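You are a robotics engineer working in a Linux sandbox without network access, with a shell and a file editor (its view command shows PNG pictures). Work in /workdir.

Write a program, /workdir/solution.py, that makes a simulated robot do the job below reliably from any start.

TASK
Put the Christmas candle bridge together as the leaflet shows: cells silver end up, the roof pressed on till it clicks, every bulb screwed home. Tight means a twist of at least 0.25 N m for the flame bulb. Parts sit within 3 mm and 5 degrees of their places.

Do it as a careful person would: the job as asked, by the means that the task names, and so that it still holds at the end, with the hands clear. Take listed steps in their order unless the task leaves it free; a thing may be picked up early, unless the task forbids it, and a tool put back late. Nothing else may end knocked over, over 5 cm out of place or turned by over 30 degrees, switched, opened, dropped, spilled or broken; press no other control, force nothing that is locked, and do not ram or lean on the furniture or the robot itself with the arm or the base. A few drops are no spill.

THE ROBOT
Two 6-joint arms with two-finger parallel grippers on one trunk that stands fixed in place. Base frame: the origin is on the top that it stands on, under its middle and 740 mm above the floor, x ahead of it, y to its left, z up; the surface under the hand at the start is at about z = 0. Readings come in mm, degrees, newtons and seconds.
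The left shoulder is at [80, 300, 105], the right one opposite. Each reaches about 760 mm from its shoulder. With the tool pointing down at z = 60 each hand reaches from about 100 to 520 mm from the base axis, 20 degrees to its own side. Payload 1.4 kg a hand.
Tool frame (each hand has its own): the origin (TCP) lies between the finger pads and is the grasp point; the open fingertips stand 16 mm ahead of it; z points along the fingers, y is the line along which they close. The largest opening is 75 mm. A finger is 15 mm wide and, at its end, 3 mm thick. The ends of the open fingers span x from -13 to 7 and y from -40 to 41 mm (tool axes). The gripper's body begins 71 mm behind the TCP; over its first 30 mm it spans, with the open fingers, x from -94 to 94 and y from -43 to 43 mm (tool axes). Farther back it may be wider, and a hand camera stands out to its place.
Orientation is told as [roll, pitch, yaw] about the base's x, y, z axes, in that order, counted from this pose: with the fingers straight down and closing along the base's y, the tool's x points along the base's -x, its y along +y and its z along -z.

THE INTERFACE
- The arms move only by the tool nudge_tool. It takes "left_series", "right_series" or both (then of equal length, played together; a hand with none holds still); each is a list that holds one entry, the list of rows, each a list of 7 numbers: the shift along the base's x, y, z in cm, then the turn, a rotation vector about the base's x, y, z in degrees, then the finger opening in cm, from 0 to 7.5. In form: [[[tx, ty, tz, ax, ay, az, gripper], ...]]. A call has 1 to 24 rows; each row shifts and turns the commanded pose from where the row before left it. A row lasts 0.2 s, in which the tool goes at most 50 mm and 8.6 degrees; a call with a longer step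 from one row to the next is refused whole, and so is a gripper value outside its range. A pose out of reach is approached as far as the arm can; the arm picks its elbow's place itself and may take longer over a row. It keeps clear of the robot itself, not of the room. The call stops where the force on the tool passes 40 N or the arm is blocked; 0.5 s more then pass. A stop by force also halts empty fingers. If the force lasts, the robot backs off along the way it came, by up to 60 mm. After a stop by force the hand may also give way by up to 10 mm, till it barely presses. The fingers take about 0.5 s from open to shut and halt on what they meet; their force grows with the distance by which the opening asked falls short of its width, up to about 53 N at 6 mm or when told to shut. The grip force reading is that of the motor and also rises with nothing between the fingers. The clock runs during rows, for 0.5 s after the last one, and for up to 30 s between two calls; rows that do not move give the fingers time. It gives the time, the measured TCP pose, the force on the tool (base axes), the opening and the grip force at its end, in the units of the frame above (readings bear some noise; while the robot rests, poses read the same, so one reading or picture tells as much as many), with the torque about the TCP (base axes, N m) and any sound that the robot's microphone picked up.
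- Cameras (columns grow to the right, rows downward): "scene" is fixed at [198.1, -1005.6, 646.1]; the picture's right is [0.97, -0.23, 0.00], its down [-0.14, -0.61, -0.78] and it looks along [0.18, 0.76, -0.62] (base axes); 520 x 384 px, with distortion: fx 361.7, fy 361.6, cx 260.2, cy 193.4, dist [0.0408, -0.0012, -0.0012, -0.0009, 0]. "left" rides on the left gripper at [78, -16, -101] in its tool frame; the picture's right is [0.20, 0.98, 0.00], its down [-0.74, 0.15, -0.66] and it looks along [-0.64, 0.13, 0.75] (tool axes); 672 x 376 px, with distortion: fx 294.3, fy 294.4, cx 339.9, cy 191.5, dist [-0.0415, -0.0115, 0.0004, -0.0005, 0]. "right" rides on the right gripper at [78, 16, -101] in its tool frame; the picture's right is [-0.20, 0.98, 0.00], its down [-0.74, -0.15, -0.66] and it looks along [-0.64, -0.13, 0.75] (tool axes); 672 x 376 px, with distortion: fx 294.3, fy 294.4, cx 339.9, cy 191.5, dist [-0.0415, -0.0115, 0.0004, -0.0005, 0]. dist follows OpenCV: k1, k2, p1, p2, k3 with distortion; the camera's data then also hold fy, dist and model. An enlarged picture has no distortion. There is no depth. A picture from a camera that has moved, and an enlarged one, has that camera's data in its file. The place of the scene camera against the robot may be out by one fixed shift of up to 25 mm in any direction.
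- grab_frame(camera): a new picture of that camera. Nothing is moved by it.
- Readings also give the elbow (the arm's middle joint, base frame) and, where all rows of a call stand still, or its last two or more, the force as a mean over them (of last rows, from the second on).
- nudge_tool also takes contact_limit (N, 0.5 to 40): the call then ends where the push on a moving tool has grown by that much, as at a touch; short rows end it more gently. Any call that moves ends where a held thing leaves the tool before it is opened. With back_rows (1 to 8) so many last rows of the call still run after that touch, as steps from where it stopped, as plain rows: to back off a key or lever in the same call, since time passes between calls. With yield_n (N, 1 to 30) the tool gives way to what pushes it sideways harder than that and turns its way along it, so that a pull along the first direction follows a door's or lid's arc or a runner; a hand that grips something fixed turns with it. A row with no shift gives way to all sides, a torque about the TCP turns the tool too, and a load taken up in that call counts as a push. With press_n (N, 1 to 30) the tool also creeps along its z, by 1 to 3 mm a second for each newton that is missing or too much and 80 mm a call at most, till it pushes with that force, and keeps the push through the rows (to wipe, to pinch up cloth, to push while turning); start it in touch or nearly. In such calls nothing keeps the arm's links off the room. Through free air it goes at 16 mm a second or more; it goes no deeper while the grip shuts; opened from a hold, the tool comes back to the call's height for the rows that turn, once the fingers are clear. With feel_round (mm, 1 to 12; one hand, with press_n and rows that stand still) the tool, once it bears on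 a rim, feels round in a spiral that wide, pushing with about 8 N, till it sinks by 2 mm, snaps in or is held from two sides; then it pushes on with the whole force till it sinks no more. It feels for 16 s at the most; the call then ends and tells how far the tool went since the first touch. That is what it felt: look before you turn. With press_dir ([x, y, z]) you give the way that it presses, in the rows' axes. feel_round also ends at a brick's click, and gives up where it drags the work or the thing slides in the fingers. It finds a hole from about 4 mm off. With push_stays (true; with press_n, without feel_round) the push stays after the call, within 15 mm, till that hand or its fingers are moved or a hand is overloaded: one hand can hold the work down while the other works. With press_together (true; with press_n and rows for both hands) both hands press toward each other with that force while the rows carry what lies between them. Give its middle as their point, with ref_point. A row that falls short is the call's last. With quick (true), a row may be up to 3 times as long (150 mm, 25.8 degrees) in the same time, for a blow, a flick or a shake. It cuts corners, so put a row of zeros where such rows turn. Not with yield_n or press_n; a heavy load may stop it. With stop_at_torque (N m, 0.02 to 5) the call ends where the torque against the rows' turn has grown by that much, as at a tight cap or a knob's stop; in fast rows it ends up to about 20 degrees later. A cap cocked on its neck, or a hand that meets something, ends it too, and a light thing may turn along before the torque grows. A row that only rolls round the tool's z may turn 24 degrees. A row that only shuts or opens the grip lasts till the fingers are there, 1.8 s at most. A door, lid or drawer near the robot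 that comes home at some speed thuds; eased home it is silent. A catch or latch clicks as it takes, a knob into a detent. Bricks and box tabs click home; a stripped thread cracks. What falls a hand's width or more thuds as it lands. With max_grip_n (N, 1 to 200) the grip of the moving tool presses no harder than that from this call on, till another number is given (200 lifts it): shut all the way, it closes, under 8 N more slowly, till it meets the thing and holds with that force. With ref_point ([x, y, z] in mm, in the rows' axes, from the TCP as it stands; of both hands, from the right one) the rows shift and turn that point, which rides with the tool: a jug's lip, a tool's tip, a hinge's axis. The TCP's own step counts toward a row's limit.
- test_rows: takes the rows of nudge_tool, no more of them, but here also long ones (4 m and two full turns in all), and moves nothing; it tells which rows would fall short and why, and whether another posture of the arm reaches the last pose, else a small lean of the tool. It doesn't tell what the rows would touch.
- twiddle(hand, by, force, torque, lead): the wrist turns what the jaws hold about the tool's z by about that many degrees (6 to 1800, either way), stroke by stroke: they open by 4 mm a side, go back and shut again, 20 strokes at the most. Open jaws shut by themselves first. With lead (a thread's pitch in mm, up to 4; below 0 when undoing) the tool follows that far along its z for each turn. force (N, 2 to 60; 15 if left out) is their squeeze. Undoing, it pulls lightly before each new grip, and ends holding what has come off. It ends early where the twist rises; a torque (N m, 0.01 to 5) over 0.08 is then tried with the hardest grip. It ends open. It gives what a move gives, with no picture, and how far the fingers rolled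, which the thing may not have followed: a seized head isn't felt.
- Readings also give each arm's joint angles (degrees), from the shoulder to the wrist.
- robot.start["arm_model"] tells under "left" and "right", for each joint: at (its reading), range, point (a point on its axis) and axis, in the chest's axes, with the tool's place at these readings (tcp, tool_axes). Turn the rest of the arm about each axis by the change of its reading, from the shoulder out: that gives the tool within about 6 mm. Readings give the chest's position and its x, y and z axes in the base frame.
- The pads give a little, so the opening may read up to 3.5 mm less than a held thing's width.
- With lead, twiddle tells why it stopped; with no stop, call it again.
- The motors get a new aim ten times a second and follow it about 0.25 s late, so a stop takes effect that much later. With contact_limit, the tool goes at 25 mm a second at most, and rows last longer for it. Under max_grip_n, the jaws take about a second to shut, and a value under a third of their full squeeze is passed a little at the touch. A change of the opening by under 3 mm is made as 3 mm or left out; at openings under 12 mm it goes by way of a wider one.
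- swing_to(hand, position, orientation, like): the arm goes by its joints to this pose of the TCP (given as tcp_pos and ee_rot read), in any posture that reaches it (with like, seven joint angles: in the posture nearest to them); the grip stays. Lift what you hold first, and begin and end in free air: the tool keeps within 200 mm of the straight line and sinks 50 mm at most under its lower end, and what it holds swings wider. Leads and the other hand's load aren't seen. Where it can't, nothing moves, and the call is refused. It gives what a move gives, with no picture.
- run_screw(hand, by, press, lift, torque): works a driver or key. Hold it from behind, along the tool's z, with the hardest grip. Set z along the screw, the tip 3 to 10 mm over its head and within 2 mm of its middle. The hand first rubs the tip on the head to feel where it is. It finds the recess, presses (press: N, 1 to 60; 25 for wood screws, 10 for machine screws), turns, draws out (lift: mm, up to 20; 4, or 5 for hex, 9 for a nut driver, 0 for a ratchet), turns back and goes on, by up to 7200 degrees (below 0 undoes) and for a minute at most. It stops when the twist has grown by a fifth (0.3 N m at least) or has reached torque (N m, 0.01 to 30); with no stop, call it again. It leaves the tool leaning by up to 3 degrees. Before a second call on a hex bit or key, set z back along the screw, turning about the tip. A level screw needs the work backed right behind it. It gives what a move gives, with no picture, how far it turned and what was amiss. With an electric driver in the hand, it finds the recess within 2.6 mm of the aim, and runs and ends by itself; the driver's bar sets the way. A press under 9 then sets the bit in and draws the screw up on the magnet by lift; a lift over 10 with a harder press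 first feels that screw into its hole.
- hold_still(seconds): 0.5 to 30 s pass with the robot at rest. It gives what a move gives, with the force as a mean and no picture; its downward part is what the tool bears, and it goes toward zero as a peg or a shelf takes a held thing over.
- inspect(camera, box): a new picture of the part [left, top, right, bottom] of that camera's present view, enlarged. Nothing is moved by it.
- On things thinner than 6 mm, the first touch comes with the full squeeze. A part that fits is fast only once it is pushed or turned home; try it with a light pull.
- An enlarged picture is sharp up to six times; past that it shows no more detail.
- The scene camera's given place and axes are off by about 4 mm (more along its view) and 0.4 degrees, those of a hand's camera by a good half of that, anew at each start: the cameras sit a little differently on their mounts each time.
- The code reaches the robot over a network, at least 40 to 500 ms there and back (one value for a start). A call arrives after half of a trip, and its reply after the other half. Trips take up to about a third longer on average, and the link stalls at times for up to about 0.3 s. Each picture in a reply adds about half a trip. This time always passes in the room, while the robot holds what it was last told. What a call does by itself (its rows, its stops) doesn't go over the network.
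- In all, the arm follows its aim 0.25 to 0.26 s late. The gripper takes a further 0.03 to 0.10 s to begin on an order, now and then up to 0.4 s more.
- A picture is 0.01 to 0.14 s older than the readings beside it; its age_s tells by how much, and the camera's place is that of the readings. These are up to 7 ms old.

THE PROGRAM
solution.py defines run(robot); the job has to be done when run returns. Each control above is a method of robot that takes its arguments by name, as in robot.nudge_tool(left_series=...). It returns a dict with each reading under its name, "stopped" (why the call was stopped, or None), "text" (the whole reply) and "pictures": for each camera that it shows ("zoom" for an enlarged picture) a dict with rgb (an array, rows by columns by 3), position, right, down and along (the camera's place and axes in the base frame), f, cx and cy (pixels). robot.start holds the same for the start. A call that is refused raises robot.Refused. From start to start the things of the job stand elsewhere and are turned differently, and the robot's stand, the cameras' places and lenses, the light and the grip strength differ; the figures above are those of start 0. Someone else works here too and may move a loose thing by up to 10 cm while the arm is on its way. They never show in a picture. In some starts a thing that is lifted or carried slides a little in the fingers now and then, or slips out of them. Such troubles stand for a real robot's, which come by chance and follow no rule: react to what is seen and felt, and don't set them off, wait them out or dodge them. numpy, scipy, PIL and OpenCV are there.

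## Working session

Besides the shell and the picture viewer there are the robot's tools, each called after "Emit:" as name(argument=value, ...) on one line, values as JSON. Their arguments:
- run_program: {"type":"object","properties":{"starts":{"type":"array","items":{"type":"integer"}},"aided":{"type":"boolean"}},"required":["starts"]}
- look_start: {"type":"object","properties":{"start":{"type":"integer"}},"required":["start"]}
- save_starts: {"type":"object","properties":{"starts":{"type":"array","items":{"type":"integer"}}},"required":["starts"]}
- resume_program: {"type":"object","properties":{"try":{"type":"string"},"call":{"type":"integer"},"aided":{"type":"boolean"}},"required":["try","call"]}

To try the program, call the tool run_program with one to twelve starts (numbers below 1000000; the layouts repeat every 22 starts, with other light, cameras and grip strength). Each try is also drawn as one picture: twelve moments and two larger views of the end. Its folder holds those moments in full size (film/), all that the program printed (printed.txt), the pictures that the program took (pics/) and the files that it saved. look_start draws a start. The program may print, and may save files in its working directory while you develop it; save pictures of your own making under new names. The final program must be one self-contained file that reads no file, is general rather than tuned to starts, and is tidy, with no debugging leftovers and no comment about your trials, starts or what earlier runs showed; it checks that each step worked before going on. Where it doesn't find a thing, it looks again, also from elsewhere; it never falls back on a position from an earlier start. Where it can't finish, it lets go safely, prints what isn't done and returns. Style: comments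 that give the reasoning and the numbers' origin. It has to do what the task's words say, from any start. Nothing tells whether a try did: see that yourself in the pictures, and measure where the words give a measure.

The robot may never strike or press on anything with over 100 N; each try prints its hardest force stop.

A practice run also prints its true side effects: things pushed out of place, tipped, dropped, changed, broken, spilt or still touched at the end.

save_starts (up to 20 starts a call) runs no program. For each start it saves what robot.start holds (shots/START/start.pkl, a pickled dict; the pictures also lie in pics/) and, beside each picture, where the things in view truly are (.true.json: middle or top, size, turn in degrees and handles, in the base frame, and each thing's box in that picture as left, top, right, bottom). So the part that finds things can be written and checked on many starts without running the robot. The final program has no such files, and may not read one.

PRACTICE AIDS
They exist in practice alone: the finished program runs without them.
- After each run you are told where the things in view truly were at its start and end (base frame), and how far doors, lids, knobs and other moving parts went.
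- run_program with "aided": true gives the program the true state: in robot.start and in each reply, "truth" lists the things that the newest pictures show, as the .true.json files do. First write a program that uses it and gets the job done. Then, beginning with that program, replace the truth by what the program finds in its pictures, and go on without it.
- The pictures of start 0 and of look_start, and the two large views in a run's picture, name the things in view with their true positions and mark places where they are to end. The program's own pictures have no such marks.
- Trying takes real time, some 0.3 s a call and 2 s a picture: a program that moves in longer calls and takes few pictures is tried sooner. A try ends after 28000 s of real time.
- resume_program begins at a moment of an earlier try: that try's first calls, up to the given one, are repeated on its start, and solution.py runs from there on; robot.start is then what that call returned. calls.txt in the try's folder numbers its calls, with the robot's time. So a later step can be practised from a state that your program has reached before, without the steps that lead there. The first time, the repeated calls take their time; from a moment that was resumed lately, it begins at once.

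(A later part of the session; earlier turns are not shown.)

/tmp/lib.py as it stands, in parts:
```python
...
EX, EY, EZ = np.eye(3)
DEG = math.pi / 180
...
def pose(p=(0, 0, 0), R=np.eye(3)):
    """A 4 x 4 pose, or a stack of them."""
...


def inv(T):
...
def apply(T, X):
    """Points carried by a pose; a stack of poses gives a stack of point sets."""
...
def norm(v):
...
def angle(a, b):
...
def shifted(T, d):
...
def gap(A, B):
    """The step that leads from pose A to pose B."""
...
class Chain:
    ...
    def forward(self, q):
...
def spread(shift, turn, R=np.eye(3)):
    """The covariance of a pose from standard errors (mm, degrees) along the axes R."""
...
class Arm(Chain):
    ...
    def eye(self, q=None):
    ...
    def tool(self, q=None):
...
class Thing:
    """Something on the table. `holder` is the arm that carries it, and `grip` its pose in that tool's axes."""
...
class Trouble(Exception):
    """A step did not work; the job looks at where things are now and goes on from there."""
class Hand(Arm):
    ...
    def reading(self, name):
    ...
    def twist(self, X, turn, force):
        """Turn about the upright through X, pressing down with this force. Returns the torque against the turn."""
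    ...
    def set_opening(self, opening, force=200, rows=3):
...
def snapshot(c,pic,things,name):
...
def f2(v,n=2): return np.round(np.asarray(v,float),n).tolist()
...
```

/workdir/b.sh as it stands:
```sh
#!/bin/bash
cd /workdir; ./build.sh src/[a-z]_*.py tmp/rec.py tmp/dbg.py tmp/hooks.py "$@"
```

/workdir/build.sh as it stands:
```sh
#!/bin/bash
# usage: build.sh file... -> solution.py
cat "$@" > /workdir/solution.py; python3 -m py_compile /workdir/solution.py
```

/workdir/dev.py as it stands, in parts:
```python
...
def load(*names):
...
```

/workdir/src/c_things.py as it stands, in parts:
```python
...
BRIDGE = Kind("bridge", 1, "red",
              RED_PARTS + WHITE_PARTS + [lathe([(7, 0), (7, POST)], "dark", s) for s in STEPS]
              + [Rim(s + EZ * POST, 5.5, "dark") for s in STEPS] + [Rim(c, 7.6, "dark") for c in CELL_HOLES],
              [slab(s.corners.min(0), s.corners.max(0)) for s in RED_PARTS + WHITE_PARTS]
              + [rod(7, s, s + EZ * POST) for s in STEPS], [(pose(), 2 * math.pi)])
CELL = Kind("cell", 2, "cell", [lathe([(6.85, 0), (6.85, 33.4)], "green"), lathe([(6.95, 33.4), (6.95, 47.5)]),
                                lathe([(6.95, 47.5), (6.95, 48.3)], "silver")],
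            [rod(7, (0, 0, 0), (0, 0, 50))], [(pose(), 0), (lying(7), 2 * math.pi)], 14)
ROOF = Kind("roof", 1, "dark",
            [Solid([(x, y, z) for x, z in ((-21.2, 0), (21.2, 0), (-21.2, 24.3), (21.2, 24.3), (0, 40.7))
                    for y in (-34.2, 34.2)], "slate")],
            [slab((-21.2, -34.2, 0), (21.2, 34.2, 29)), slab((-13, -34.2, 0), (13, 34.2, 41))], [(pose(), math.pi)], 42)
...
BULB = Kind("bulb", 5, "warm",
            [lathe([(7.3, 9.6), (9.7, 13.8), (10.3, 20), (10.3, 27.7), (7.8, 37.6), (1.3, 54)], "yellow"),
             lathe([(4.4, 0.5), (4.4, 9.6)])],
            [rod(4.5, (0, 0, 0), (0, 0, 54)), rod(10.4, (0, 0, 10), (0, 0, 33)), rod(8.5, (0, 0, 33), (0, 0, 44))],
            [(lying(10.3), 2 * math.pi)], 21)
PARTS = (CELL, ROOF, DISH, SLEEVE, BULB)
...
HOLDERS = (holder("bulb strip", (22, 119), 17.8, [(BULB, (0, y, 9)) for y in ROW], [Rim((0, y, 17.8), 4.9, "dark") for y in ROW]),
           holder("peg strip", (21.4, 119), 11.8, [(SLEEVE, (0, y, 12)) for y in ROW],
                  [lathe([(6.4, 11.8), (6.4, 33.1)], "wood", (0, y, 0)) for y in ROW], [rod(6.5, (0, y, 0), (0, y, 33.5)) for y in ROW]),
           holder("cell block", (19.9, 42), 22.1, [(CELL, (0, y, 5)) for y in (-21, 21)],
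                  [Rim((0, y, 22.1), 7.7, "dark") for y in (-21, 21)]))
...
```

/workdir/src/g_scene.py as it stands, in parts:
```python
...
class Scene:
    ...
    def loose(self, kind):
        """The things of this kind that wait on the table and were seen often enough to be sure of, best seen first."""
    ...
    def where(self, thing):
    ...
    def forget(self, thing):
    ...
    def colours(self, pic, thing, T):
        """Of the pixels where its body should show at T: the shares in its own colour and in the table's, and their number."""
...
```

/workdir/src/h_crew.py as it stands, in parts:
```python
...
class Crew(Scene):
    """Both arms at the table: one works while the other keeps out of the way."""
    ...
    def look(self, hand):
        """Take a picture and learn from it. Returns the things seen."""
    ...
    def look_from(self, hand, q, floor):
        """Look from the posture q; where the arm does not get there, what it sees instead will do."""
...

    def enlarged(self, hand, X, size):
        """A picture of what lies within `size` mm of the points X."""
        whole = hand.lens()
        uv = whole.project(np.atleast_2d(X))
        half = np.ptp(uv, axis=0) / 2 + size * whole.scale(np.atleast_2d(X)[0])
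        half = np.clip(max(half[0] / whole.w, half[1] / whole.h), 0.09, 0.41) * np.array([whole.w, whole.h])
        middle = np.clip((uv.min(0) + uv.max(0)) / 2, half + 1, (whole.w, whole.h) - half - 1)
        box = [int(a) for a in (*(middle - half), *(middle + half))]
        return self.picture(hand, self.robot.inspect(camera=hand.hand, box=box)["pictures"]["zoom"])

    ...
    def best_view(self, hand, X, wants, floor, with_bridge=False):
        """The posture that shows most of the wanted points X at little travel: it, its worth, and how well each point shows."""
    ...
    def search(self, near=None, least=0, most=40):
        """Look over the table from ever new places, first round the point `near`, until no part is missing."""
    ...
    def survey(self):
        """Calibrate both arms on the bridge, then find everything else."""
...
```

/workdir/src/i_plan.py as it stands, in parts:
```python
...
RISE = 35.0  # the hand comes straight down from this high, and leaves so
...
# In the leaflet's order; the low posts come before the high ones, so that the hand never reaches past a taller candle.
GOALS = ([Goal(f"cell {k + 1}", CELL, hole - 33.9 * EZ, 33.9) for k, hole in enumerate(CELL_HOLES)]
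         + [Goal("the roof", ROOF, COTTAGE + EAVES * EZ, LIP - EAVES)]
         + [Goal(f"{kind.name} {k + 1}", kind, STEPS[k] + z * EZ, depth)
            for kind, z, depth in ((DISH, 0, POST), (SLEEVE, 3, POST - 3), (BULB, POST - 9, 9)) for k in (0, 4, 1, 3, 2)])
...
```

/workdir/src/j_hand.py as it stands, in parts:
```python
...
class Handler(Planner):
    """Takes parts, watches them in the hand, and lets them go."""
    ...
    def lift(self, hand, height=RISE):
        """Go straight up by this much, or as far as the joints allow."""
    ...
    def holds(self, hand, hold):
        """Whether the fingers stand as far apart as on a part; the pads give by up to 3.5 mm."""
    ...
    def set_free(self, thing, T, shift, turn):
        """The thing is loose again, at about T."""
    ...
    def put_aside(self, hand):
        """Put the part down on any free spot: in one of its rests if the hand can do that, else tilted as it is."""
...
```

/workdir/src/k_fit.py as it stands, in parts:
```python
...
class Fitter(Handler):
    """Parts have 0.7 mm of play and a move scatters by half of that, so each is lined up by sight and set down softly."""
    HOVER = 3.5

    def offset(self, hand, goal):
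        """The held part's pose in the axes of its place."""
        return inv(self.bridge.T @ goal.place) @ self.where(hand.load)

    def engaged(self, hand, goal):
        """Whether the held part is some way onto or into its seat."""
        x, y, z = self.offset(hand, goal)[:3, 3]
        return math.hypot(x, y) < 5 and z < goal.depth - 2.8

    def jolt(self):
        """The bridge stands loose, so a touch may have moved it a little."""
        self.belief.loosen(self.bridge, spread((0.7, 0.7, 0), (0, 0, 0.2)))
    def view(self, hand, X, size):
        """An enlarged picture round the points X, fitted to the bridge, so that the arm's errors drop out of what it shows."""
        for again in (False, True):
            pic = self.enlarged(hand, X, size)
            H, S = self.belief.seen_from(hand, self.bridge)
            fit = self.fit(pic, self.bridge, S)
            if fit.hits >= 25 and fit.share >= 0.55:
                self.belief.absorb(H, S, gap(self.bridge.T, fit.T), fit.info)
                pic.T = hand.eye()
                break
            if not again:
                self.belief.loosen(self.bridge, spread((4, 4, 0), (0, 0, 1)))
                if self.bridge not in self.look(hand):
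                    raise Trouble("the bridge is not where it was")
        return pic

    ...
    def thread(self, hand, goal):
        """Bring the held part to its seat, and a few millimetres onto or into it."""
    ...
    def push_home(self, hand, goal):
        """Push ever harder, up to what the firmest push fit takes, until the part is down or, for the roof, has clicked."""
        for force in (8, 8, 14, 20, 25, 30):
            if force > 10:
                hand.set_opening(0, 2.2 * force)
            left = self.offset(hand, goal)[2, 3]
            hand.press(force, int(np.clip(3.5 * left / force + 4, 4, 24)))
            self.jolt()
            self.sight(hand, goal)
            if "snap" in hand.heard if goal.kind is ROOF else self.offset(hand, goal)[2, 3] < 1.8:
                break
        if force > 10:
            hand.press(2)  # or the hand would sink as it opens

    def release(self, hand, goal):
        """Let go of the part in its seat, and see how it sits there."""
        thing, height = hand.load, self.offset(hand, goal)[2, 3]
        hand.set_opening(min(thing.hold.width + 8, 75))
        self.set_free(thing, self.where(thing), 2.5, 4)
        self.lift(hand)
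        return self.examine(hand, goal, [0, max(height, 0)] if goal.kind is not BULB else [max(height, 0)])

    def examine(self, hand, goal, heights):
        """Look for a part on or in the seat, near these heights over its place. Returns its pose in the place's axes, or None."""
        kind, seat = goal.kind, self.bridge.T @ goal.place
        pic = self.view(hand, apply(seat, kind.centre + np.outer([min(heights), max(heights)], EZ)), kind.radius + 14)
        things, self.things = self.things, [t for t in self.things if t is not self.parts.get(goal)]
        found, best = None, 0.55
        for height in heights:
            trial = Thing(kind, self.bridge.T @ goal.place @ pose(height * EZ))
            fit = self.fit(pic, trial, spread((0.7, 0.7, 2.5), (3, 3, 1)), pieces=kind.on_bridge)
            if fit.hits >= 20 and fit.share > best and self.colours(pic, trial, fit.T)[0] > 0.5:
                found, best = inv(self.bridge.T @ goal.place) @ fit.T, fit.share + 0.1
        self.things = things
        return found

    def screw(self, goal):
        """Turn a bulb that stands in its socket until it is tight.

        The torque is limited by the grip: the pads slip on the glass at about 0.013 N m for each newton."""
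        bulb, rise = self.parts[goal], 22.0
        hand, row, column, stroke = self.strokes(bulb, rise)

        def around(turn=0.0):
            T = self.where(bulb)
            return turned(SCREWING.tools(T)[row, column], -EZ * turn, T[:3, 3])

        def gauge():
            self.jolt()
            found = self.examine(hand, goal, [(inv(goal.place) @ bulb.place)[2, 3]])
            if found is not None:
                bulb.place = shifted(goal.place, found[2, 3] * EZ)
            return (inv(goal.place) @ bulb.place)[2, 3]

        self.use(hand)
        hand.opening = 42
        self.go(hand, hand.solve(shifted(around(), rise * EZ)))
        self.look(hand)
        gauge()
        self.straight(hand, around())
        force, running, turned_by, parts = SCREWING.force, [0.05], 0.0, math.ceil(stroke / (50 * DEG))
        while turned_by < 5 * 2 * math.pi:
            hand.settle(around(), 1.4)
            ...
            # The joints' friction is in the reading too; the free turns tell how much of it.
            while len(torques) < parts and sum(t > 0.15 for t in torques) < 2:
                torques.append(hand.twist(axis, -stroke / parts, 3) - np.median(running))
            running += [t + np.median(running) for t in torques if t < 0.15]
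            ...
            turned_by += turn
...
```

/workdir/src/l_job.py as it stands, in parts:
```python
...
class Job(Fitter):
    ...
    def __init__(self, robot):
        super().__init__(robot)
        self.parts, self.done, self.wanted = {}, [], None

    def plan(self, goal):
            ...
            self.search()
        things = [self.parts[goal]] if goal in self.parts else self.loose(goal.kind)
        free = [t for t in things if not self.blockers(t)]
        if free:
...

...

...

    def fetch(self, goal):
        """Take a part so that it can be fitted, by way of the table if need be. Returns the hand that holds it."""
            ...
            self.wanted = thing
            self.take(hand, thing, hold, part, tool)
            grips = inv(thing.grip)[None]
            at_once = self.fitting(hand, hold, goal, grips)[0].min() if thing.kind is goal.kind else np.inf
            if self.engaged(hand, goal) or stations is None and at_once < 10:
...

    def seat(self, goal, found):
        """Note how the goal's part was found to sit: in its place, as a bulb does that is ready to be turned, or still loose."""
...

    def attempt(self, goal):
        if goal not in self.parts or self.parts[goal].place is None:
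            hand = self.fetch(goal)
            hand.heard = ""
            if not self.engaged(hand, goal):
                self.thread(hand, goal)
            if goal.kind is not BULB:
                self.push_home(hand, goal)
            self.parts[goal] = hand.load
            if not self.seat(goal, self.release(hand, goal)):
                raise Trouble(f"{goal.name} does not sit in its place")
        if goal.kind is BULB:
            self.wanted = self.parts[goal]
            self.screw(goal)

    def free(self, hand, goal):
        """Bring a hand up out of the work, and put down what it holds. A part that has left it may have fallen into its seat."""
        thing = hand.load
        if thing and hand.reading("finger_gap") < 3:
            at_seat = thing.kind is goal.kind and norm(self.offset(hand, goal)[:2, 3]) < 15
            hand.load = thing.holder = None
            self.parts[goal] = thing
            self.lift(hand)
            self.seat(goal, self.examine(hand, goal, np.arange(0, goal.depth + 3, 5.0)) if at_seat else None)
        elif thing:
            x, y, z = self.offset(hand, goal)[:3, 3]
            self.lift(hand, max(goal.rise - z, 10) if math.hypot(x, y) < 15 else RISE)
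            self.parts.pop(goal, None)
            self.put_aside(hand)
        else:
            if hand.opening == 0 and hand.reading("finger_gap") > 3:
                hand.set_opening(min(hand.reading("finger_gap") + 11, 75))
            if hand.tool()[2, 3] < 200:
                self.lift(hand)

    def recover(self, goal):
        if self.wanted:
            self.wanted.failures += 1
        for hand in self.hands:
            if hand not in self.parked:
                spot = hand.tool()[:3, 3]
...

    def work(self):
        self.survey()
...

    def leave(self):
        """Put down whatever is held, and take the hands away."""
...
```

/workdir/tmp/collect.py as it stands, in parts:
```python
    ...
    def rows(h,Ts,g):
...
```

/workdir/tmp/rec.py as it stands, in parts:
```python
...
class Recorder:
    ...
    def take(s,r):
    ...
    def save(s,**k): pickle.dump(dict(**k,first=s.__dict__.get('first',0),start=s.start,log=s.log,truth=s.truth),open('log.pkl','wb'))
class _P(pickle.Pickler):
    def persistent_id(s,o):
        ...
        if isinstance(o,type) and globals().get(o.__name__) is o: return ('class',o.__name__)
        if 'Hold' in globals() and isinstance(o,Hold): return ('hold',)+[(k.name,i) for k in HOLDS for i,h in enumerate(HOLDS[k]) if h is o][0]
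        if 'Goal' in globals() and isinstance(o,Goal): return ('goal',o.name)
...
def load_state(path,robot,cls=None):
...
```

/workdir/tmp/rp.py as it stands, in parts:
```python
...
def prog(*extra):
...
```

```bash
cd /workdir && du -sh runs/024_start5/ runs/024_start5/pics; ls -la runs/024_start5/pics | head -8; grep -h -B2 " done " runs/023_start{0,13,14}/dev.txt | grep press | cut -c1-130 | head -40
```

```text
114M	runs/024_start5/
total 36612
drwxr-xr-x 2 agent agent  12288 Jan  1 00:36 .
drwxr-xr-x 4 agent agent   4096 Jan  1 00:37 ..
-rw-r--r-- 1 agent agent    274 Jan  1  1970 000_left.json
-rw-r--r-- 1 agent agent 276230 Jan  1  1970 000_left.png
-rw-r--r-- 1 agent agent    275 Jan  1  1970 000_right.json
-rw-r--r-- 1 agent agent 338110 Jan  1  1970 000_right.png
-rw-r--r-- 1 agent agent    275 Jan  1  1970 000_scene.json
[95]   press 5 {'feel_round': 3} [0.2, -1.0, -31.2] tilt [-0.0, 2.0] F[-3.2, -1.7, 7.0] M[0.04, 0.01, -0.07] gap 12.6 gf 25.3  {'t
[96]   press 10  [-0.1, -1.2, -31.7] tilt [0.0, 2.1] F[-2.2, -0.6, 13.0] M[0.07, 0.04, 0.06] gap 12.6 gf 25.8  
[148]   press 5 {'feel_round': 3} [0.1, -0.1, -32.2] tilt [2.6, -0.9] F[-5.5, 0.8, 3.4] M[-0.02, -0.11, -0.02] gap 12.9 gf 24.4  {
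[149]   press 10  [-0.1, -0.1, -32.7] tilt [2.6, -0.9] F[0.1, 0.1, 15.1] M[-0.06, 0.0, -0.01] gap 12.9 gf 24.5  
[202]   press 24  [-0.8, 0.3, -8.3] tilt [-0.1, -2.8] F[-0.5, 0.6, 23.8] M[-0.16, 0.5, 0.11] gap 42.8 gf 52.5  
[203]   press 30  [-2.4, -0.3, -11.7] tilt [0.2, -2.7] F[-0.2, -1.0, 26.8] M[-0.13, 0.72, 0.18] gap 42.8 gf 52.3  
[240]   press 5  [-0.8, -0.2, -4.8] tilt [0.6, -0.3] F[2.1, -0.3, 0.6] M[0.02, 0.06, -0.07] gap 40.8 gf 15.5  
[241]   press 10  [-0.8, -0.2, -16.7] tilt [0.6, -0.3] F[3.8, -0.2, 1.1] M[-0.01, 0.01, -0.01] gap 40.8 gf 16.2  
[323]   press 5 {'feel_round': 3} [1.4, 1.4, -64.5] tilt [1.9, 1.1] F[-0.3, 1.0, 3.0] M[-0.05, -0.07, -0.01] gap 41.5 gf 16.1 stop
[324]   press 10  [1.1, 1.2, -65.5] tilt [1.6, 1.0] F[0.5, 1.1, 12.4] M[-0.13, -0.17, 0.0] gap 41.5 gf 16.0  
[402]   press 5 {'feel_round': 3} [1.6, 0.8, -18.0] tilt [1.7, -1.1] F[0.0, 0.4, 1.3] M[-0.05, -0.01, 0.01] gap 40.8 gf 15.5 stopp
[403]   press 10  [1.4, 0.8, -24.4] tilt [1.7, -1.2] F[0.7, 0.3, 3.0] M[-0.01, 0.07, 0.0] gap 40.8 gf 15.8  
[433]   press 5  [-0.6, 0.1, -3.5] tilt [0.2, 0.2] F[3.6, -1.5, 0.8] M[-0.01, 0.08, 0.02] gap 21.1 gf 10.7  
[434]   press 10  [-0.5, -0.1, -16.2] tilt [0.0, 0.3] F[3.7, -1.7, 1.6] M[-0.01, 0.07, -0.03] gap 21.1 gf 10.7  
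[457]   press 5  [0.3, 0.6, -3.9] tilt [1.0, 0.2] F[2.8, 0.4, 2.3] M[-0.02, 0.04, -0.04] gap 20.4 gf 14.5  
[458]   press 10  [0.2, 0.4, -17.3] tilt [1.1, 0.2] F[2.8, 0.4, 1.5] M[-0.05, 0.05, -0.06] gap 20.4 gf 14.7  
[96]   press 5 {'feel_round': 3} [-0.1, -0.5, -32.0] tilt [0.6, 1.2] F[-3.2, -0.7, 5.6] M[-0.02, -0.03, -0.02] gap 12.7 gf 26.3  {
[97]   press 10  [-0.3, -0.4, -32.3] tilt [0.6, 1.3] F[-0.5, 0.4, 13.0] M[0.08, 0.0, 0.04] gap 12.7 gf 26.2  
[146]   press 5 {'feel_round': 3} [-0.5, -0.1, -31.2] tilt [-0.1, 1.1] F[-3.9, -1.3, 6.0] M[0.03, 0.01, -0.03] gap 12.7 gf 25.9  {
[147]   press 10  [-0.5, -0.2, -31.5] tilt [-0.0, 1.2] F[-0.8, -1.1, 11.1] M[0.09, 0.05, 0.04] gap 12.7 gf 25.9  
[202]   press 24  [-0.9, 1.3, -9.7] tilt [0.6, 0.6] F[0.8, -2.1, 23.3] M[0.01, 0.55, 0.16] gap 42.5 gf 55.0  
[203]   press 30  [-2.2, 0.9, -12.3] tilt [1.0, 0.7] F[4.5, -1.1, 28.1] M[-0.12, 1.18, 0.31] gap 42.5 gf 55.2  
[259]   press 5 {'feel_round': 3} [0.5, 1.0, -65.0] tilt [-1.1, 0.7] F[-3.8, -1.5, 2.9] M[-0.04, 0.05, 0.08] gap 40.1 gf 16.1  {'t
[260]   press 10  [0.3, 0.9, -66.6] tilt [-1.3, 0.8] F[1.2, -2.4, 12.2] M[-0.04, 0.02, 0.05] gap 40.3 gf 17.0  
[295]   press 5  [0.5, -1.0, -3.8] tilt [1.0, 1.6] F[-1.8, -0.9, 0.4] M[-0.01, 0.09, 0.0] gap 40.3 gf 16.1  
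[296]   press 10  [0.7, -1.0, -13.0] tilt [1.1, 1.7] F[0.9, 0.7, 1.3] M[-0.03, 0.03, -0.01] gap 40.3 gf 16.2  
[358]   press 5 {'feel_round': 3} [1.2, 1.1, -65.4] tilt [1.0, 0.4] F[-0.6, 0.0, 2.3] M[-0.04, -0.06, 0.02] gap 39.6 gf 16.3 stopp
[359]   press 10  [0.9, 1.1, -67.2] tilt [0.5, 0.3] F[-0.1, -0.7, 13.4] M[-0.19, -0.25, -0.02] gap 39.8 gf 16.8  
[391]   press 5  [0.1, 0.7, -3.0] tilt [0.9, -0.8] F[1.6, -0.2, 1.0] M[-0.01, 0.08, -0.02] gap 19.7 gf 15.8  
[392]   press 10  [0.1, 0.6, -16.6] tilt [1.0, -0.8] F[1.8, -1.1, 1.0] M[0.01, 0.07, -0.03] gap 19.7 gf 16.6  
[442]   press 5 {'feel_round': 3} [0.8, 3.5, -62.4] tilt [-1.0, -2.4] F[-1.2, -0.5, 1.1] M[-0.07, -0.01, -0.01] gap 19.7 gf 16.6 s
[443]   press 10  [1.3, 6.0, -63.7] tilt [-1.7, -3.8] F[-2.5, -6.0, 11.7] M[-0.1, 0.01, -0.05] gap 19.7 gf 17.2  
[179]   press 5  [-0.3, -0.3, -3.4] tilt [1.9, -0.1] F[3.0, 2.0, 0.9] M[-0.04, 0.01, 0.02] gap 12.7 gf 20.9  
[180]   press 10  [-0.6, -1.0, -17.0] tilt [2.0, -0.0] F[1.9, 3.2, 0.0] M[-0.06, -0.03, 0.0] gap 12.7 gf 21.5  
[236]   press 5 {'feel_round': 3} [0.5, 0.1, -33.2] tilt [-1.2, -1.6] F[-2.2, -3.3, -1.3] M[0.04, -0.04, 0.04] gap 12.7 gf 22.2  {
[237]   press 10  [-0.5, 0.3, -34.4] tilt [-1.5, -1.8] F[2.0, 1.6, 15.2] M[-0.03, 0.18, -0.02] gap 12.7 gf 22.4  
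[300]   press 30  [-0.8, -1.0, -11.8] tilt [-1.3, -2.5] F[-0.4, 1.8, 28.4] M[-0.15, 0.69, 0.03] gap 42.6 gf 44.3  
[320]   press 5  [-0.8, -0.4, -3.2] tilt [0.8, -0.2] F[4.3, 0.2, 1.3] M[-0.01, 0.05, 0.02] gap 40.8 gf 16.7  
[321]   press 10  [-0.5, -0.1, -15.1] tilt [0.8, -0.2] F[3.9, 0.4, 1.8] M[-0.04, 0.01, 0.0] gap 40.8 gf 16.9  
[376]   press 5 {'feel_round': 3} [0.9, 0.7, -67.5] tilt [-0.2, 1.5] F[-4.8, 1.5, 3.0] M[-0.03, -0.05, -0.06] gap 39.8 gf 16.8  {'
```

```bash
cd /workdir && python3 - <<'EOF'
def sub(path, a, b):
    s=open(path).read(); assert s.count(a)==1,(path,a,s.count(a)); open(path,'w').write(s.replace(a,b))
f='src/i_plan.py'
sub(f,'hole - 33.9 * EZ, 33.9)','hole - 32.4 * EZ, 32.4)')
f='src/k_fit.py'
sub(f,'''    HOVER = 3.5
''','''    HOVER = 3.5

    def __init__(self, robot):
        super().__init__(robot)
        self.parts = {}  # for each goal, the thing that has been left on or in its seat
''')
sub(f,'for force in (8, 8, 14, 20, 25, 30):','for force in (8, 8, 14) + (20, 25, 30) * (goal.kind in (CELL, ROOF)):')
s=open(f).read()
a,b=s.index('    def release(self'),s.index('    def screw(self')
s=s[:a]+'''    def examine(self, hand, goal, heights):
        """Look for a part on or in the seat, near these heights over its place. Returns its pose in the place's axes, or None."""
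        kind, seat = goal.kind, self.bridge.T @ goal.place
        pic = self.view(hand, apply(seat, kind.centre + np.outer([min(heights), max(heights)], EZ)), kind.radius + 14)
        things, self.things = self.things, [t for t in self.things if t is not self.parts[goal]]
        found, best = None, 0.55
        for height in heights:
            trial = Thing(kind, self.bridge.T @ goal.place @ pose(height * EZ))
            fit = self.fit(pic, trial, spread((0.7, 0.7, 2.5), (3, 3, 1)), pieces=kind.on_bridge)
            if fit.hits >= 20 and fit.share > best and self.colours(pic, trial, fit.T)[0] > 0.5:
                found, best = inv(self.bridge.T @ goal.place) @ fit.T, fit.share + 0.1
        self.things = things
        return found

    def let_go(self, hand, goal):
        """Leave the part at its seat, and see how it sits there: in its place, a bulb ready to be turned, or still loose.

        Before it is given up as gone, it is sought all along the seat and from other sides."""
        thing, height = hand.load, np.clip(self.offset(hand, goal)[2, 3], 0, goal.depth)
        self.parts[goal], thing.place, thing.holder, hand.load = thing, shifted(goal.place, height * EZ), None, None
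        heights, found = [height] if goal.kind is BULB or height < 3 else [0, height], None
        hand.set_opening(min(thing.hold.width + 8, 75))
        self.lift(hand)
        for k in range(4):
            with contextlib.suppress(Trouble):
                if k > 1:
                    self.look_at(hand, apply(self.where(thing), goal.kind.centre))
                found = self.examine(hand, goal, np.arange(0, goal.depth + 3, 4.5) if k else heights)
            if found is not None:
                break
        if found is None:
            self.forget(self.parts.pop(goal))
        elif found[2, 3] < (6.5 if goal.kind is BULB else 2.6) and angle(found[:3, 2], EZ) < (10 if goal.kind is BULB else 5) * DEG:
            thing.place = shifted(goal.place, found[2, 3] * EZ * (goal.kind is BULB))
        else:
            self.set_free(thing, self.bridge.T @ goal.place @ found, 1.5, 2)

    def seated(self, goal):
        return goal in self.parts and self.parts[goal].place is not None

'''+s[b:]
open(f,'w').write(s)
sub(f,'''            while len(torques) < parts and sum(t > 0.15 for t in torques) < 2:''','''            while len(torques) < parts and sum(t > 0.15 for t in torques) < 2 and max(torques, default=0) <= 0.3:''')
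sub(f,'hand.twist(axis, -stroke / parts, 3)','hand.twist(axis, -stroke / parts, 3 if height > 1.5 else 8)')
sub(f,'''        self.look(hand)
        gauge()
''','''        self.look(hand)
        height = gauge()
''')
sub('src/h_crew.py','''    def enlarged(self, hand''','''    def look_at(self, hand, X):
        q = self.best_view(hand, X[None], np.ones(1), 130)[0]
        if q is not None:
            self.look_from(hand, q, 110)

    def enlarged(self, hand''')
f='src/l_job.py'
sub(f,'self.parts, self.done, self.wanted = {}, [], None','self.done, self.wanted = [], None')
s=open(f).read()
a,b=s.index('    def seat(self'),s.index('    def work(self')
s=s[:a]+'''    def attempt(self, goal):
        if not self.seated(goal):
            hand = self.fetch(goal)
            hand.heard = ""
            if not self.engaged(hand, goal):
                self.thread(hand, goal)
            if goal.kind is not BULB:
                self.push_home(hand, goal)
            self.let_go(hand, goal)
            if not self.seated(goal):
                raise Trouble("it does not sit in its place")
        if goal.kind is BULB:
            self.wanted = self.parts[goal]
            self.screw(goal)

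    def free(self, hand, goal):
        """Bring a hand up out of the work, and put down what it holds. A part that has left it may have fallen into its seat."""
        thing, opening = hand.load, hand.reading("finger_gap")
        if thing is None:
            if hand.opening == 0 and opening > 3:
                hand.set_opening(min(opening + 11, 75))
            self.lift(hand, RISE * (hand.tool()[2, 3] < 200))
            return
        x, y, z = self.offset(hand, goal)[:3, 3]
        at_seat = thing.kind is goal.kind and math.hypot(x, y) < 15
        if opening > 3:
            self.lift(hand, max(goal.rise - z, 10) if at_seat else RISE)
            self.put_aside(hand)
        elif at_seat:
            self.let_go(hand, goal)
        else:
            hand.load = None
            self.forget(thing)

    def recover(self, goal):
        """After a trouble. A part that has thwarted three tries is perhaps not what or where it seems, and is sought anew."""
        thing, self.wanted = self.wanted, None
        if thing:
            thing.failures += 1
        for hand in [h for h in self.hands if h not in self.parked]:
            spot = hand.tool()[:3, 3]
            self.free(hand, goal)
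            if thing and thing.failures >= 3 and thing.place is None and thing not in self.parts.values():
                self.forget(thing)
            self.search(spot, least=1)

    def achieve(self, goal):
        troubled = False
        for _ in range(12):
            try:
                if troubled:
                    self.recover(goal)
                self.attempt(goal)
                return True
            except (Trouble, self.robot.Refused) as why:
                print(f"{goal.name}: {why}")
                troubled = True
        return False

'''+s[b:]
open(f,'w').write(s)
sub(f,'''        things = [self.parts[goal]] if goal in self.parts else self.loose(goal.kind)
''','''        things = [t for t in self.loose(goal.kind) if t is self.parts.get(goal)] or self.loose(goal.kind)
''')
sub(f,'''            self.take(hand, thing, hold, part, tool)
''','''            self.take(hand, thing, hold, part, tool)
            self.parts.pop(goal, None)
''')
EOF
cat > tmp/hooks.py <<'EOF'

# ---- development only: logging by wrapping; everything goes to dev.txt, important lines to the print
_log=open('dev.txt','w')
def say(c,*a): print(f'[{len(c.robot.log)+c.robot.first}]',*a,file=_log,flush=True)
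def tell(c,*a): say(c,*a); print(*a)
def checkpoint(c):
    n=len(c.robot.log)+c.robot.first; dump_state(c,f'state{n}.pkl'); say(c,'checkpoint',n,'t',max(h.reply['t'] for h in c.hands),'cpu',round(time.process_time()))
def wrap_(cls,name,after=None,before=None):
    f=getattr(cls,name)
    def g(self,*a,**k):
        if before: before(self,*a,**k)
        r=f(self,*a,**k)
        if after: after(self,r,*a,**k)
        return r
    setattr(cls,name,g)
_C=[]
def extras(r): return {k:v for k,v in r.items() if not k.startswith(('left_','right_','chest','text','pictures','truth','stopped','arm_model')) and k!='t' and 'joints allow' not in k}
def status(h): return f"F{f2(h.reading('ft_force'),1)} M{f2(h.reading('ft_torque'))} gap {h.reading('finger_gap')} gf {h.reading('finger_force')} {h.reply['stopped'] or ''} {extras(h.reply) or ''}"
def off_(c,hand,goal):
    M=c.offset(hand,goal); return f"{f2(M[:3,3]-goal.depth*EZ,1)} tilt {f2(np.degrees(M[:2,2]),1)}"
def lean_of(G): return round(math.degrees(math.atan2(-G[2,0],-G[2,2])))
def g6(a,b): return f2(gap(a,b)*[1,1,1,57.3,57.3,57.3],1)
def _enl(c,pic,*a,**k): c.pic=pic
wrap_(Crew,'enlarged',_enl)
def _fit(c,fit,pic,thing,*a,**k): c.__dict__.setdefault('fits',{})[thing.kind.name]=f'{fit.hits}/{fit.total}'
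wrap_(Scene,'fit',_fit)
def _sight(c,r,hand,goal):
    say(c,'  sight',off_(c,hand,goal),c.fits[hand.load.kind.name],c.fits['bridge'],'' if r else 'NOT FOUND'); snapshot(c,c.pic,[hand.load,c.bridge],'sight')
wrap_(Fitter,'sight',_sight)
def _w0(c,hand,pic): c.g1=hand.load.grip
def _w(c,r,hand,pic):
    d=gap(c.g1,hand.load.grip)
    if norm(d[:3])>2.5 or norm(d[3:])>4*DEG: say(c,'  SLID',g6(c.g1,hand.load.grip))
wrap_(Handler,'watch',_w,_w0)
def _goal(c,hand,goal): c.goal=goal; say(c,'thread',goal.name,'lean',lean_of(inv(hand.load.grip)))
wrap_(Fitter,'thread',None,_goal)
def _press(h,r,force,*k):
    c=_C[0]; say(c,'  press',force,k or '',round(r,1),off_(c,h,c.goal) if h.load and getattr(c,'goal',None) else '',status(h))
wrap_(Hand,'press',_press)
def _take0(c,hand,t,hold,P,G): c.goal=None; say(c,'take',t.kind.name,hand.hand,f2(t.T[:3,3],0),'tilt',round(angle(t.T[:3,2],EZ)/DEG),'lean',lean_of(inv(P)@G),'w',hold.width); c.g0=inv(G)@P
def _take(c,r,hand,t,*a): say(c,'  taken',g6(c.g0,t.grip),c.fits[t.kind.name],status(hand)); snapshot(c,c.pic,[t],'held')
wrap_(Handler,'take',_take,_take0)
wrap_(Handler,'lay',None,lambda c,h,T:(setattr(c,'goal',None),say(c,'lay',f2(T[:3,3],0))))
wrap_(Planner,'choose',lambda c,r,things,goal,**k:say(c,'choose',goal.name,len(things),'cost',round(r[0][0],1),'stations' if r[1] else ''))
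wrap_(Planner,'strokes',lambda c,r,*a:say(c,'strokes',r[0].hand,'lean',5*r[1],'stroke',round(r[3]/DEG)))
wrap_(Hand,'twist',lambda h,r,X,turn,force:say(_C[0],'  twist',round(turn/DEG),force,status(h)))
def _peer(c,r,hand,t):
    if not r: say(c,'  peer failed',c.fits.get(t.kind.name)); snapshot(c,c.pic,[t],'peerfail')
wrap_(Handler,'peer',_peer)
def _ex(c,M,hand,goal,hs):
    say(c,'  examine',goal.name,c.fits.get(goal.kind.name),c.fits['bridge'],'NONE' if M is None else f'{f2(M[:3,3],1)} {f2(np.degrees(M[:2,2]),1)}','bridge',f2(gap(c.site,c.bridge.T)[[0,1,5]]*[1,1,57.3],1)); snapshot(c,c.pic,[c.parts[goal],c.bridge],'done')
wrap_(Fitter,'examine',_ex)
def _stop(h,aims):
    if h.reply['stopped'] or extras(h.reply): say(_C[0],'  !!',h.hand,status(h)[:400])
wrap_(Hand,'note',None,_stop)
def _fol(h,r,Q,speed=45,still=2,**k):
    d=gap(h.forward(Q[-1]),h.forward(h.q))
    if still and (norm(d[:3])>4.5 or norm(d[3:])>2*DEG): say(_C[0],'  astray',f2(d*[1,1,1,57,57,57],1),status(h))
wrap_(Hand,'follow',_fol)
def _tj(h,r,dq):
    c=_C[0]
    if h.load and getattr(c,'goal',None) and not dq[2]: say(c,'  swing',off_(c,h,c.goal),status(h))
wrap_(Hand,'turn_joints',_tj)
def census(c): return ' '.join(f'{k.name}:{len(c.loose(k))}' for k in PARTS+HOLDERS)
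wrap_(Crew,'search',lambda c,r,*a,**k:say(c,'searched',census(c)),lambda c,*a,**k:say(c,'search',a,k))
def _att(c,goal): say(c,'==',goal.name); checkpoint(c); c.robot.save()
wrap_(Job,'attempt',None,_att)
_ti=Trouble.__init__
def _tr(s,*a):
    _ti(s,*a)
    if _C: say(_C[0],'TROUBLE',*a,[f.name for f in traceback.extract_stack()[-6:-1] if f.name!='g'])
Trouble.__init__=_tr
_begin=begin
def begin(*a):
    c=_begin(*a); _C[:]=[c]; return c
_dump=dump_state
def dump_state(c,path): c.__dict__.pop('pic',None); _dump(c,path)
EOF
cat > tmp/main.py <<'EOF'

RESUME=None
def run(robot):
    c=begin(robot,Job,RESUME)
    try:
        try:
            if c.grid is None: c.survey()
            for goal in GOALS[len(c.done):]:
                if not c.achieve(goal): break
                c.done.append(goal)
        except (Trouble, robot.Refused) as why: print(why)
        c.leave(); tell(c,'done',len(c.done),'t',max(h.reply['t'] for h in c.hands),'cpu',round(time.process_time()))
    except Exception: traceback.print_exc(); say(c,traceback.format_exc())
    c.robot.save()
EOF
sed -i "s/for i,h in enumerate(HOLDS\[k\]) if h is o\]\[0\]/for i,h in enumerate(HOLDS[k]) if h is o][0]/" tmp/rec.py
cat > tmp/dry3.py <<'EOF'
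# dry run of the dev program from a saved survey, with perception stubbed: ./py tmp/dry3.py STATE
from rp import *
from dry import Dummy
g=prog('tmp/main.py'); globals().update({k:v for k,v in g.items() if k[0]!='_'})
class D2(Dummy):
    tw=0
    def hold_still(s,**k): return s.r
    def nudge_tool(s,**k):
        h=[h for h in c.hands if h.hand+'_series' in k][0]; rows=np.array(k[h.hand+'_series'][0]); tw='press_n' in k and np.abs(rows[:,5]).sum()>5
        if 'press_n' in k and not tw:
            d=0.5 if not(h.load and getattr(c,'goal',None)) else min(c.offset(h,c.goal)[2,3],len(rows)*k['press_n']/3)
            s.T[h.hand]=shifted(s.T[h.hand],np.array(k['press_dir'])*d)
        r=super().nudge_tool(**k); r['t']=1; r['heard']='snap' if 'press_n' in k and not tw else ''
        if not r['heard']: del r['heard']
        s.tw+=tw; r[h.hand+'_ft_torque']=[0,0,0.4*(tw and s.tw%5==0)]
        if h.opening==0 and getattr(c,'w',0): r[h.hand+'_finger_gap']=c.w
        return r
R=D2(int(sys.argv[1])); rec=Recorder(R); rec.first=0; c=load_state(f'/workdir/states/s{sys.argv[1]}.pkl',rec,Job); g['_C'][:]=[c]; c.parts={}; c.done=[]; c.wanted=None
for h in c.hands: h.adrift=False; h.heard=''; h.note_picture=lambda p:None; h.mount=np.eye(4); h.aim=R.T[h.hand]=h.forward(h.q); h.motors=h.q; h.reply=R.r
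c.fits={k.name:'' for k in PARTS+(BRIDGE,)}; c.pic=None
Crew.look=lambda c,h:list(c.things); Crew.enlarged=lambda *a:None; Handler.peer=lambda *a:True; Handler.watch=lambda *a:True; Fitter.view=lambda *a:True; Fitter.examine=lambda *a:np.eye(4); Handler.holds=lambda *a:True
t0=Handler.take
def tk(c,hand,t,hold,*a): c.w=hold.width; t0(c,hand,t,hold,*a)
Handler.take=tk; g['snapshot']=lambda *a:None; g['checkpoint']=lambda c:None; g['begin']=lambda *a:c; rec.save=lambda **k:None
if len(sys.argv)>2: exec(sys.argv[2])
t=time.time(); g['run'](R); print(R.n,'calls',time.time()-t)
EOF
./py tmp/dry3.py 5 2>&1 | tail -20; grep "choose\|strokes\|lay\|TROUB" /tmp/dry/dev.txt | cut -c1-150 | head -60
```

```text
done 18 t 1 cpu 21
376 calls 21.18920874595642
[0] choose cell 1 2 cost 0.7 
[15] choose cell 2 1 cost 0.7 
[30] choose the roof 1 cost 0.1 
[46] choose dish 1 5 cost 1.3 
[60] choose dish 5 4 cost 1.2 
[73] choose dish 2 3 cost 3.1 
[87] choose dish 4 2 cost 3.0 
[101] choose dish 3 1 cost 3.1 
[118] choose sleeve 1 5 cost 0.1 
[130] choose sleeve 5 4 cost 0.1 
[142] choose sleeve 2 3 cost 0.1 
[154] choose sleeve 4 2 cost 0.2 
[168] choose sleeve 3 1 cost 1.4 
[181] choose bulb 1 5 cost 0.8 
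[197] strokes right lean 5 stroke 150
[214] choose bulb 5 4 cost 3.1 stations
[218] lay [194.0, -133.0, 19.0]
[223] choose bulb 5 4 cost 0.0 
[236] strokes right lean 25 stroke 130
[251] choose bulb 2 3 cost 3.1 stations
[256] lay [14.0, -610.0, 20.0]
[262] choose bulb 2 3 cost 0.0 
[275] strokes right lean 20 stroke 130
[289] choose bulb 4 2 cost 4.1 stations
[294] lay [12.0, -132.0, 19.0]
[300] choose bulb 4 2 cost 0.0 
[314] strokes right lean 25 stroke 110
[329] choose bulb 3 1 cost 6.1 stations
[334] lay [140.0, 78.0, 22.0]
[340] choose bulb 3 1 cost 0.3 
[356] strokes right lean 30 stroke 110
```

```bash
cd /workdir && for s in 0 1 2 3 4 7 8 9 10 11 12 20; do echo "== $s"; timeout 300 ./py tmp/dry3.py $s 2>&1 | tail -6 | cut -c1-150 | uniq -c; grep "choose" /tmp/dry/dev.txt | awk '{for(i=1;i<=NF;i++) if($i=="cost") printf "%s ",$(i+1)}'; echo; done
```

```text
== 0
      4 cell 2: no cell can be reached
      1 done 1 t 1 cpu 86
      1 1068 calls 90.01786708831787
0.7 
== 1
      4 bulb 3: no bulb can be reached
      1 done 17 t 1 cpu 32
      1 375 calls 35.43028736114502
0.7 0.7 0.0 1.3 1.2 1.9 1.9 3.1 1.5 0.1 0.1 0.1 0.1 4.5 0.1 0.7 3.1 0.3 3.1 0.0 6.1 0.3 inf inf inf inf inf inf inf inf inf inf inf inf 
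== 2
      1 done 18 t 1 cpu 16
      1 350 calls 16.228123903274536
0.7 0.8 0.2 1.1 1.4 1.6 1.6 1.7 0.1 0.1 0.1 0.1 0.8 0.4 1.7 4.1 3.1 0.0 8.8 0.0 
== 3
      4 cell 2: no cell can be reached
      1 done 1 t 1 cpu 86
      1 1059 calls 91.60040092468262
0.7 
== 4
      1 done 18 t 1 cpu 29
      1 387 calls 30.624327421188354
0.7 0.7 0.1 1.3 1.2 1.3 4.6 1.6 4.2 1.4 0.1 0.1 0.1 0.1 0.8 0.3 3.1 0.0 3.1 0.0 6.1 0.0 6.1 0.0 
== 7
      4 cell 2: no cell can be reached
      1 done 1 t 1 cpu 83
      1 1052 calls 91.24118304252625
0.7 
== 8
      4 cell 2: no cell can be reached
      1 done 1 t 1 cpu 88
      1 1078 calls 92.48542475700378
0.7 
== 9
      1 done 18 t 1 cpu 30
      1 405 calls 30.450453281402588
0.7 0.7 0.0 1.3 1.3 1.5 2.7 4.8 1.8 0.1 0.1 0.1 0.1 3.1 0.1 3.1 0.0 3.1 0.0 3.1 0.0 3.1 0.0 3.4 0.0 
== 10
      1 done 18 t 1 cpu 19
      1 371 calls 18.959810733795166
0.7 1.1 0.4 1.4 1.4 1.6 1.3 4.1 1.8 0.1 0.1 0.1 1.0 4.1 0.7 1.0 0.5 1.4 2.0 3.4 0.0 
== 11
      1 done 18 t 1 cpu 23
      1 386 calls 22.578372716903687
0.8 1.3 0.0 1.3 1.2 1.3 3.7 3.1 1.4 0.1 0.1 0.1 0.1 0.1 3.5 3.1 0.3 3.1 0.0 4.6 0.3 6.7 0.0 
== 12
      1 done 18 t 1 cpu 20
      1 377 calls 19.82190489768982
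0.7 0.7 0.0 1.3 1.5 1.8 1.5 2.6 0.4 0.2 0.2 0.4 3.1 0.2 1.8 3.1 0.0 3.4 0.0 4.8 3.1 0.0 
== 20
      4 bulb 2: no bulb can be reached
      1 done 15 t 1 cpu 24
      1 279 calls 23.900941848754883
0.7 0.7 4.1 1.5 1.3 2.2 1.9 3.9 0.1 0.1 0.1 0.2 1.4 0.5 3.1 0.0 inf inf inf inf inf inf inf inf inf inf inf inf 
```

```bash
cd /workdir && ./b.sh tmp/main.py
```

```text
(no output)
```

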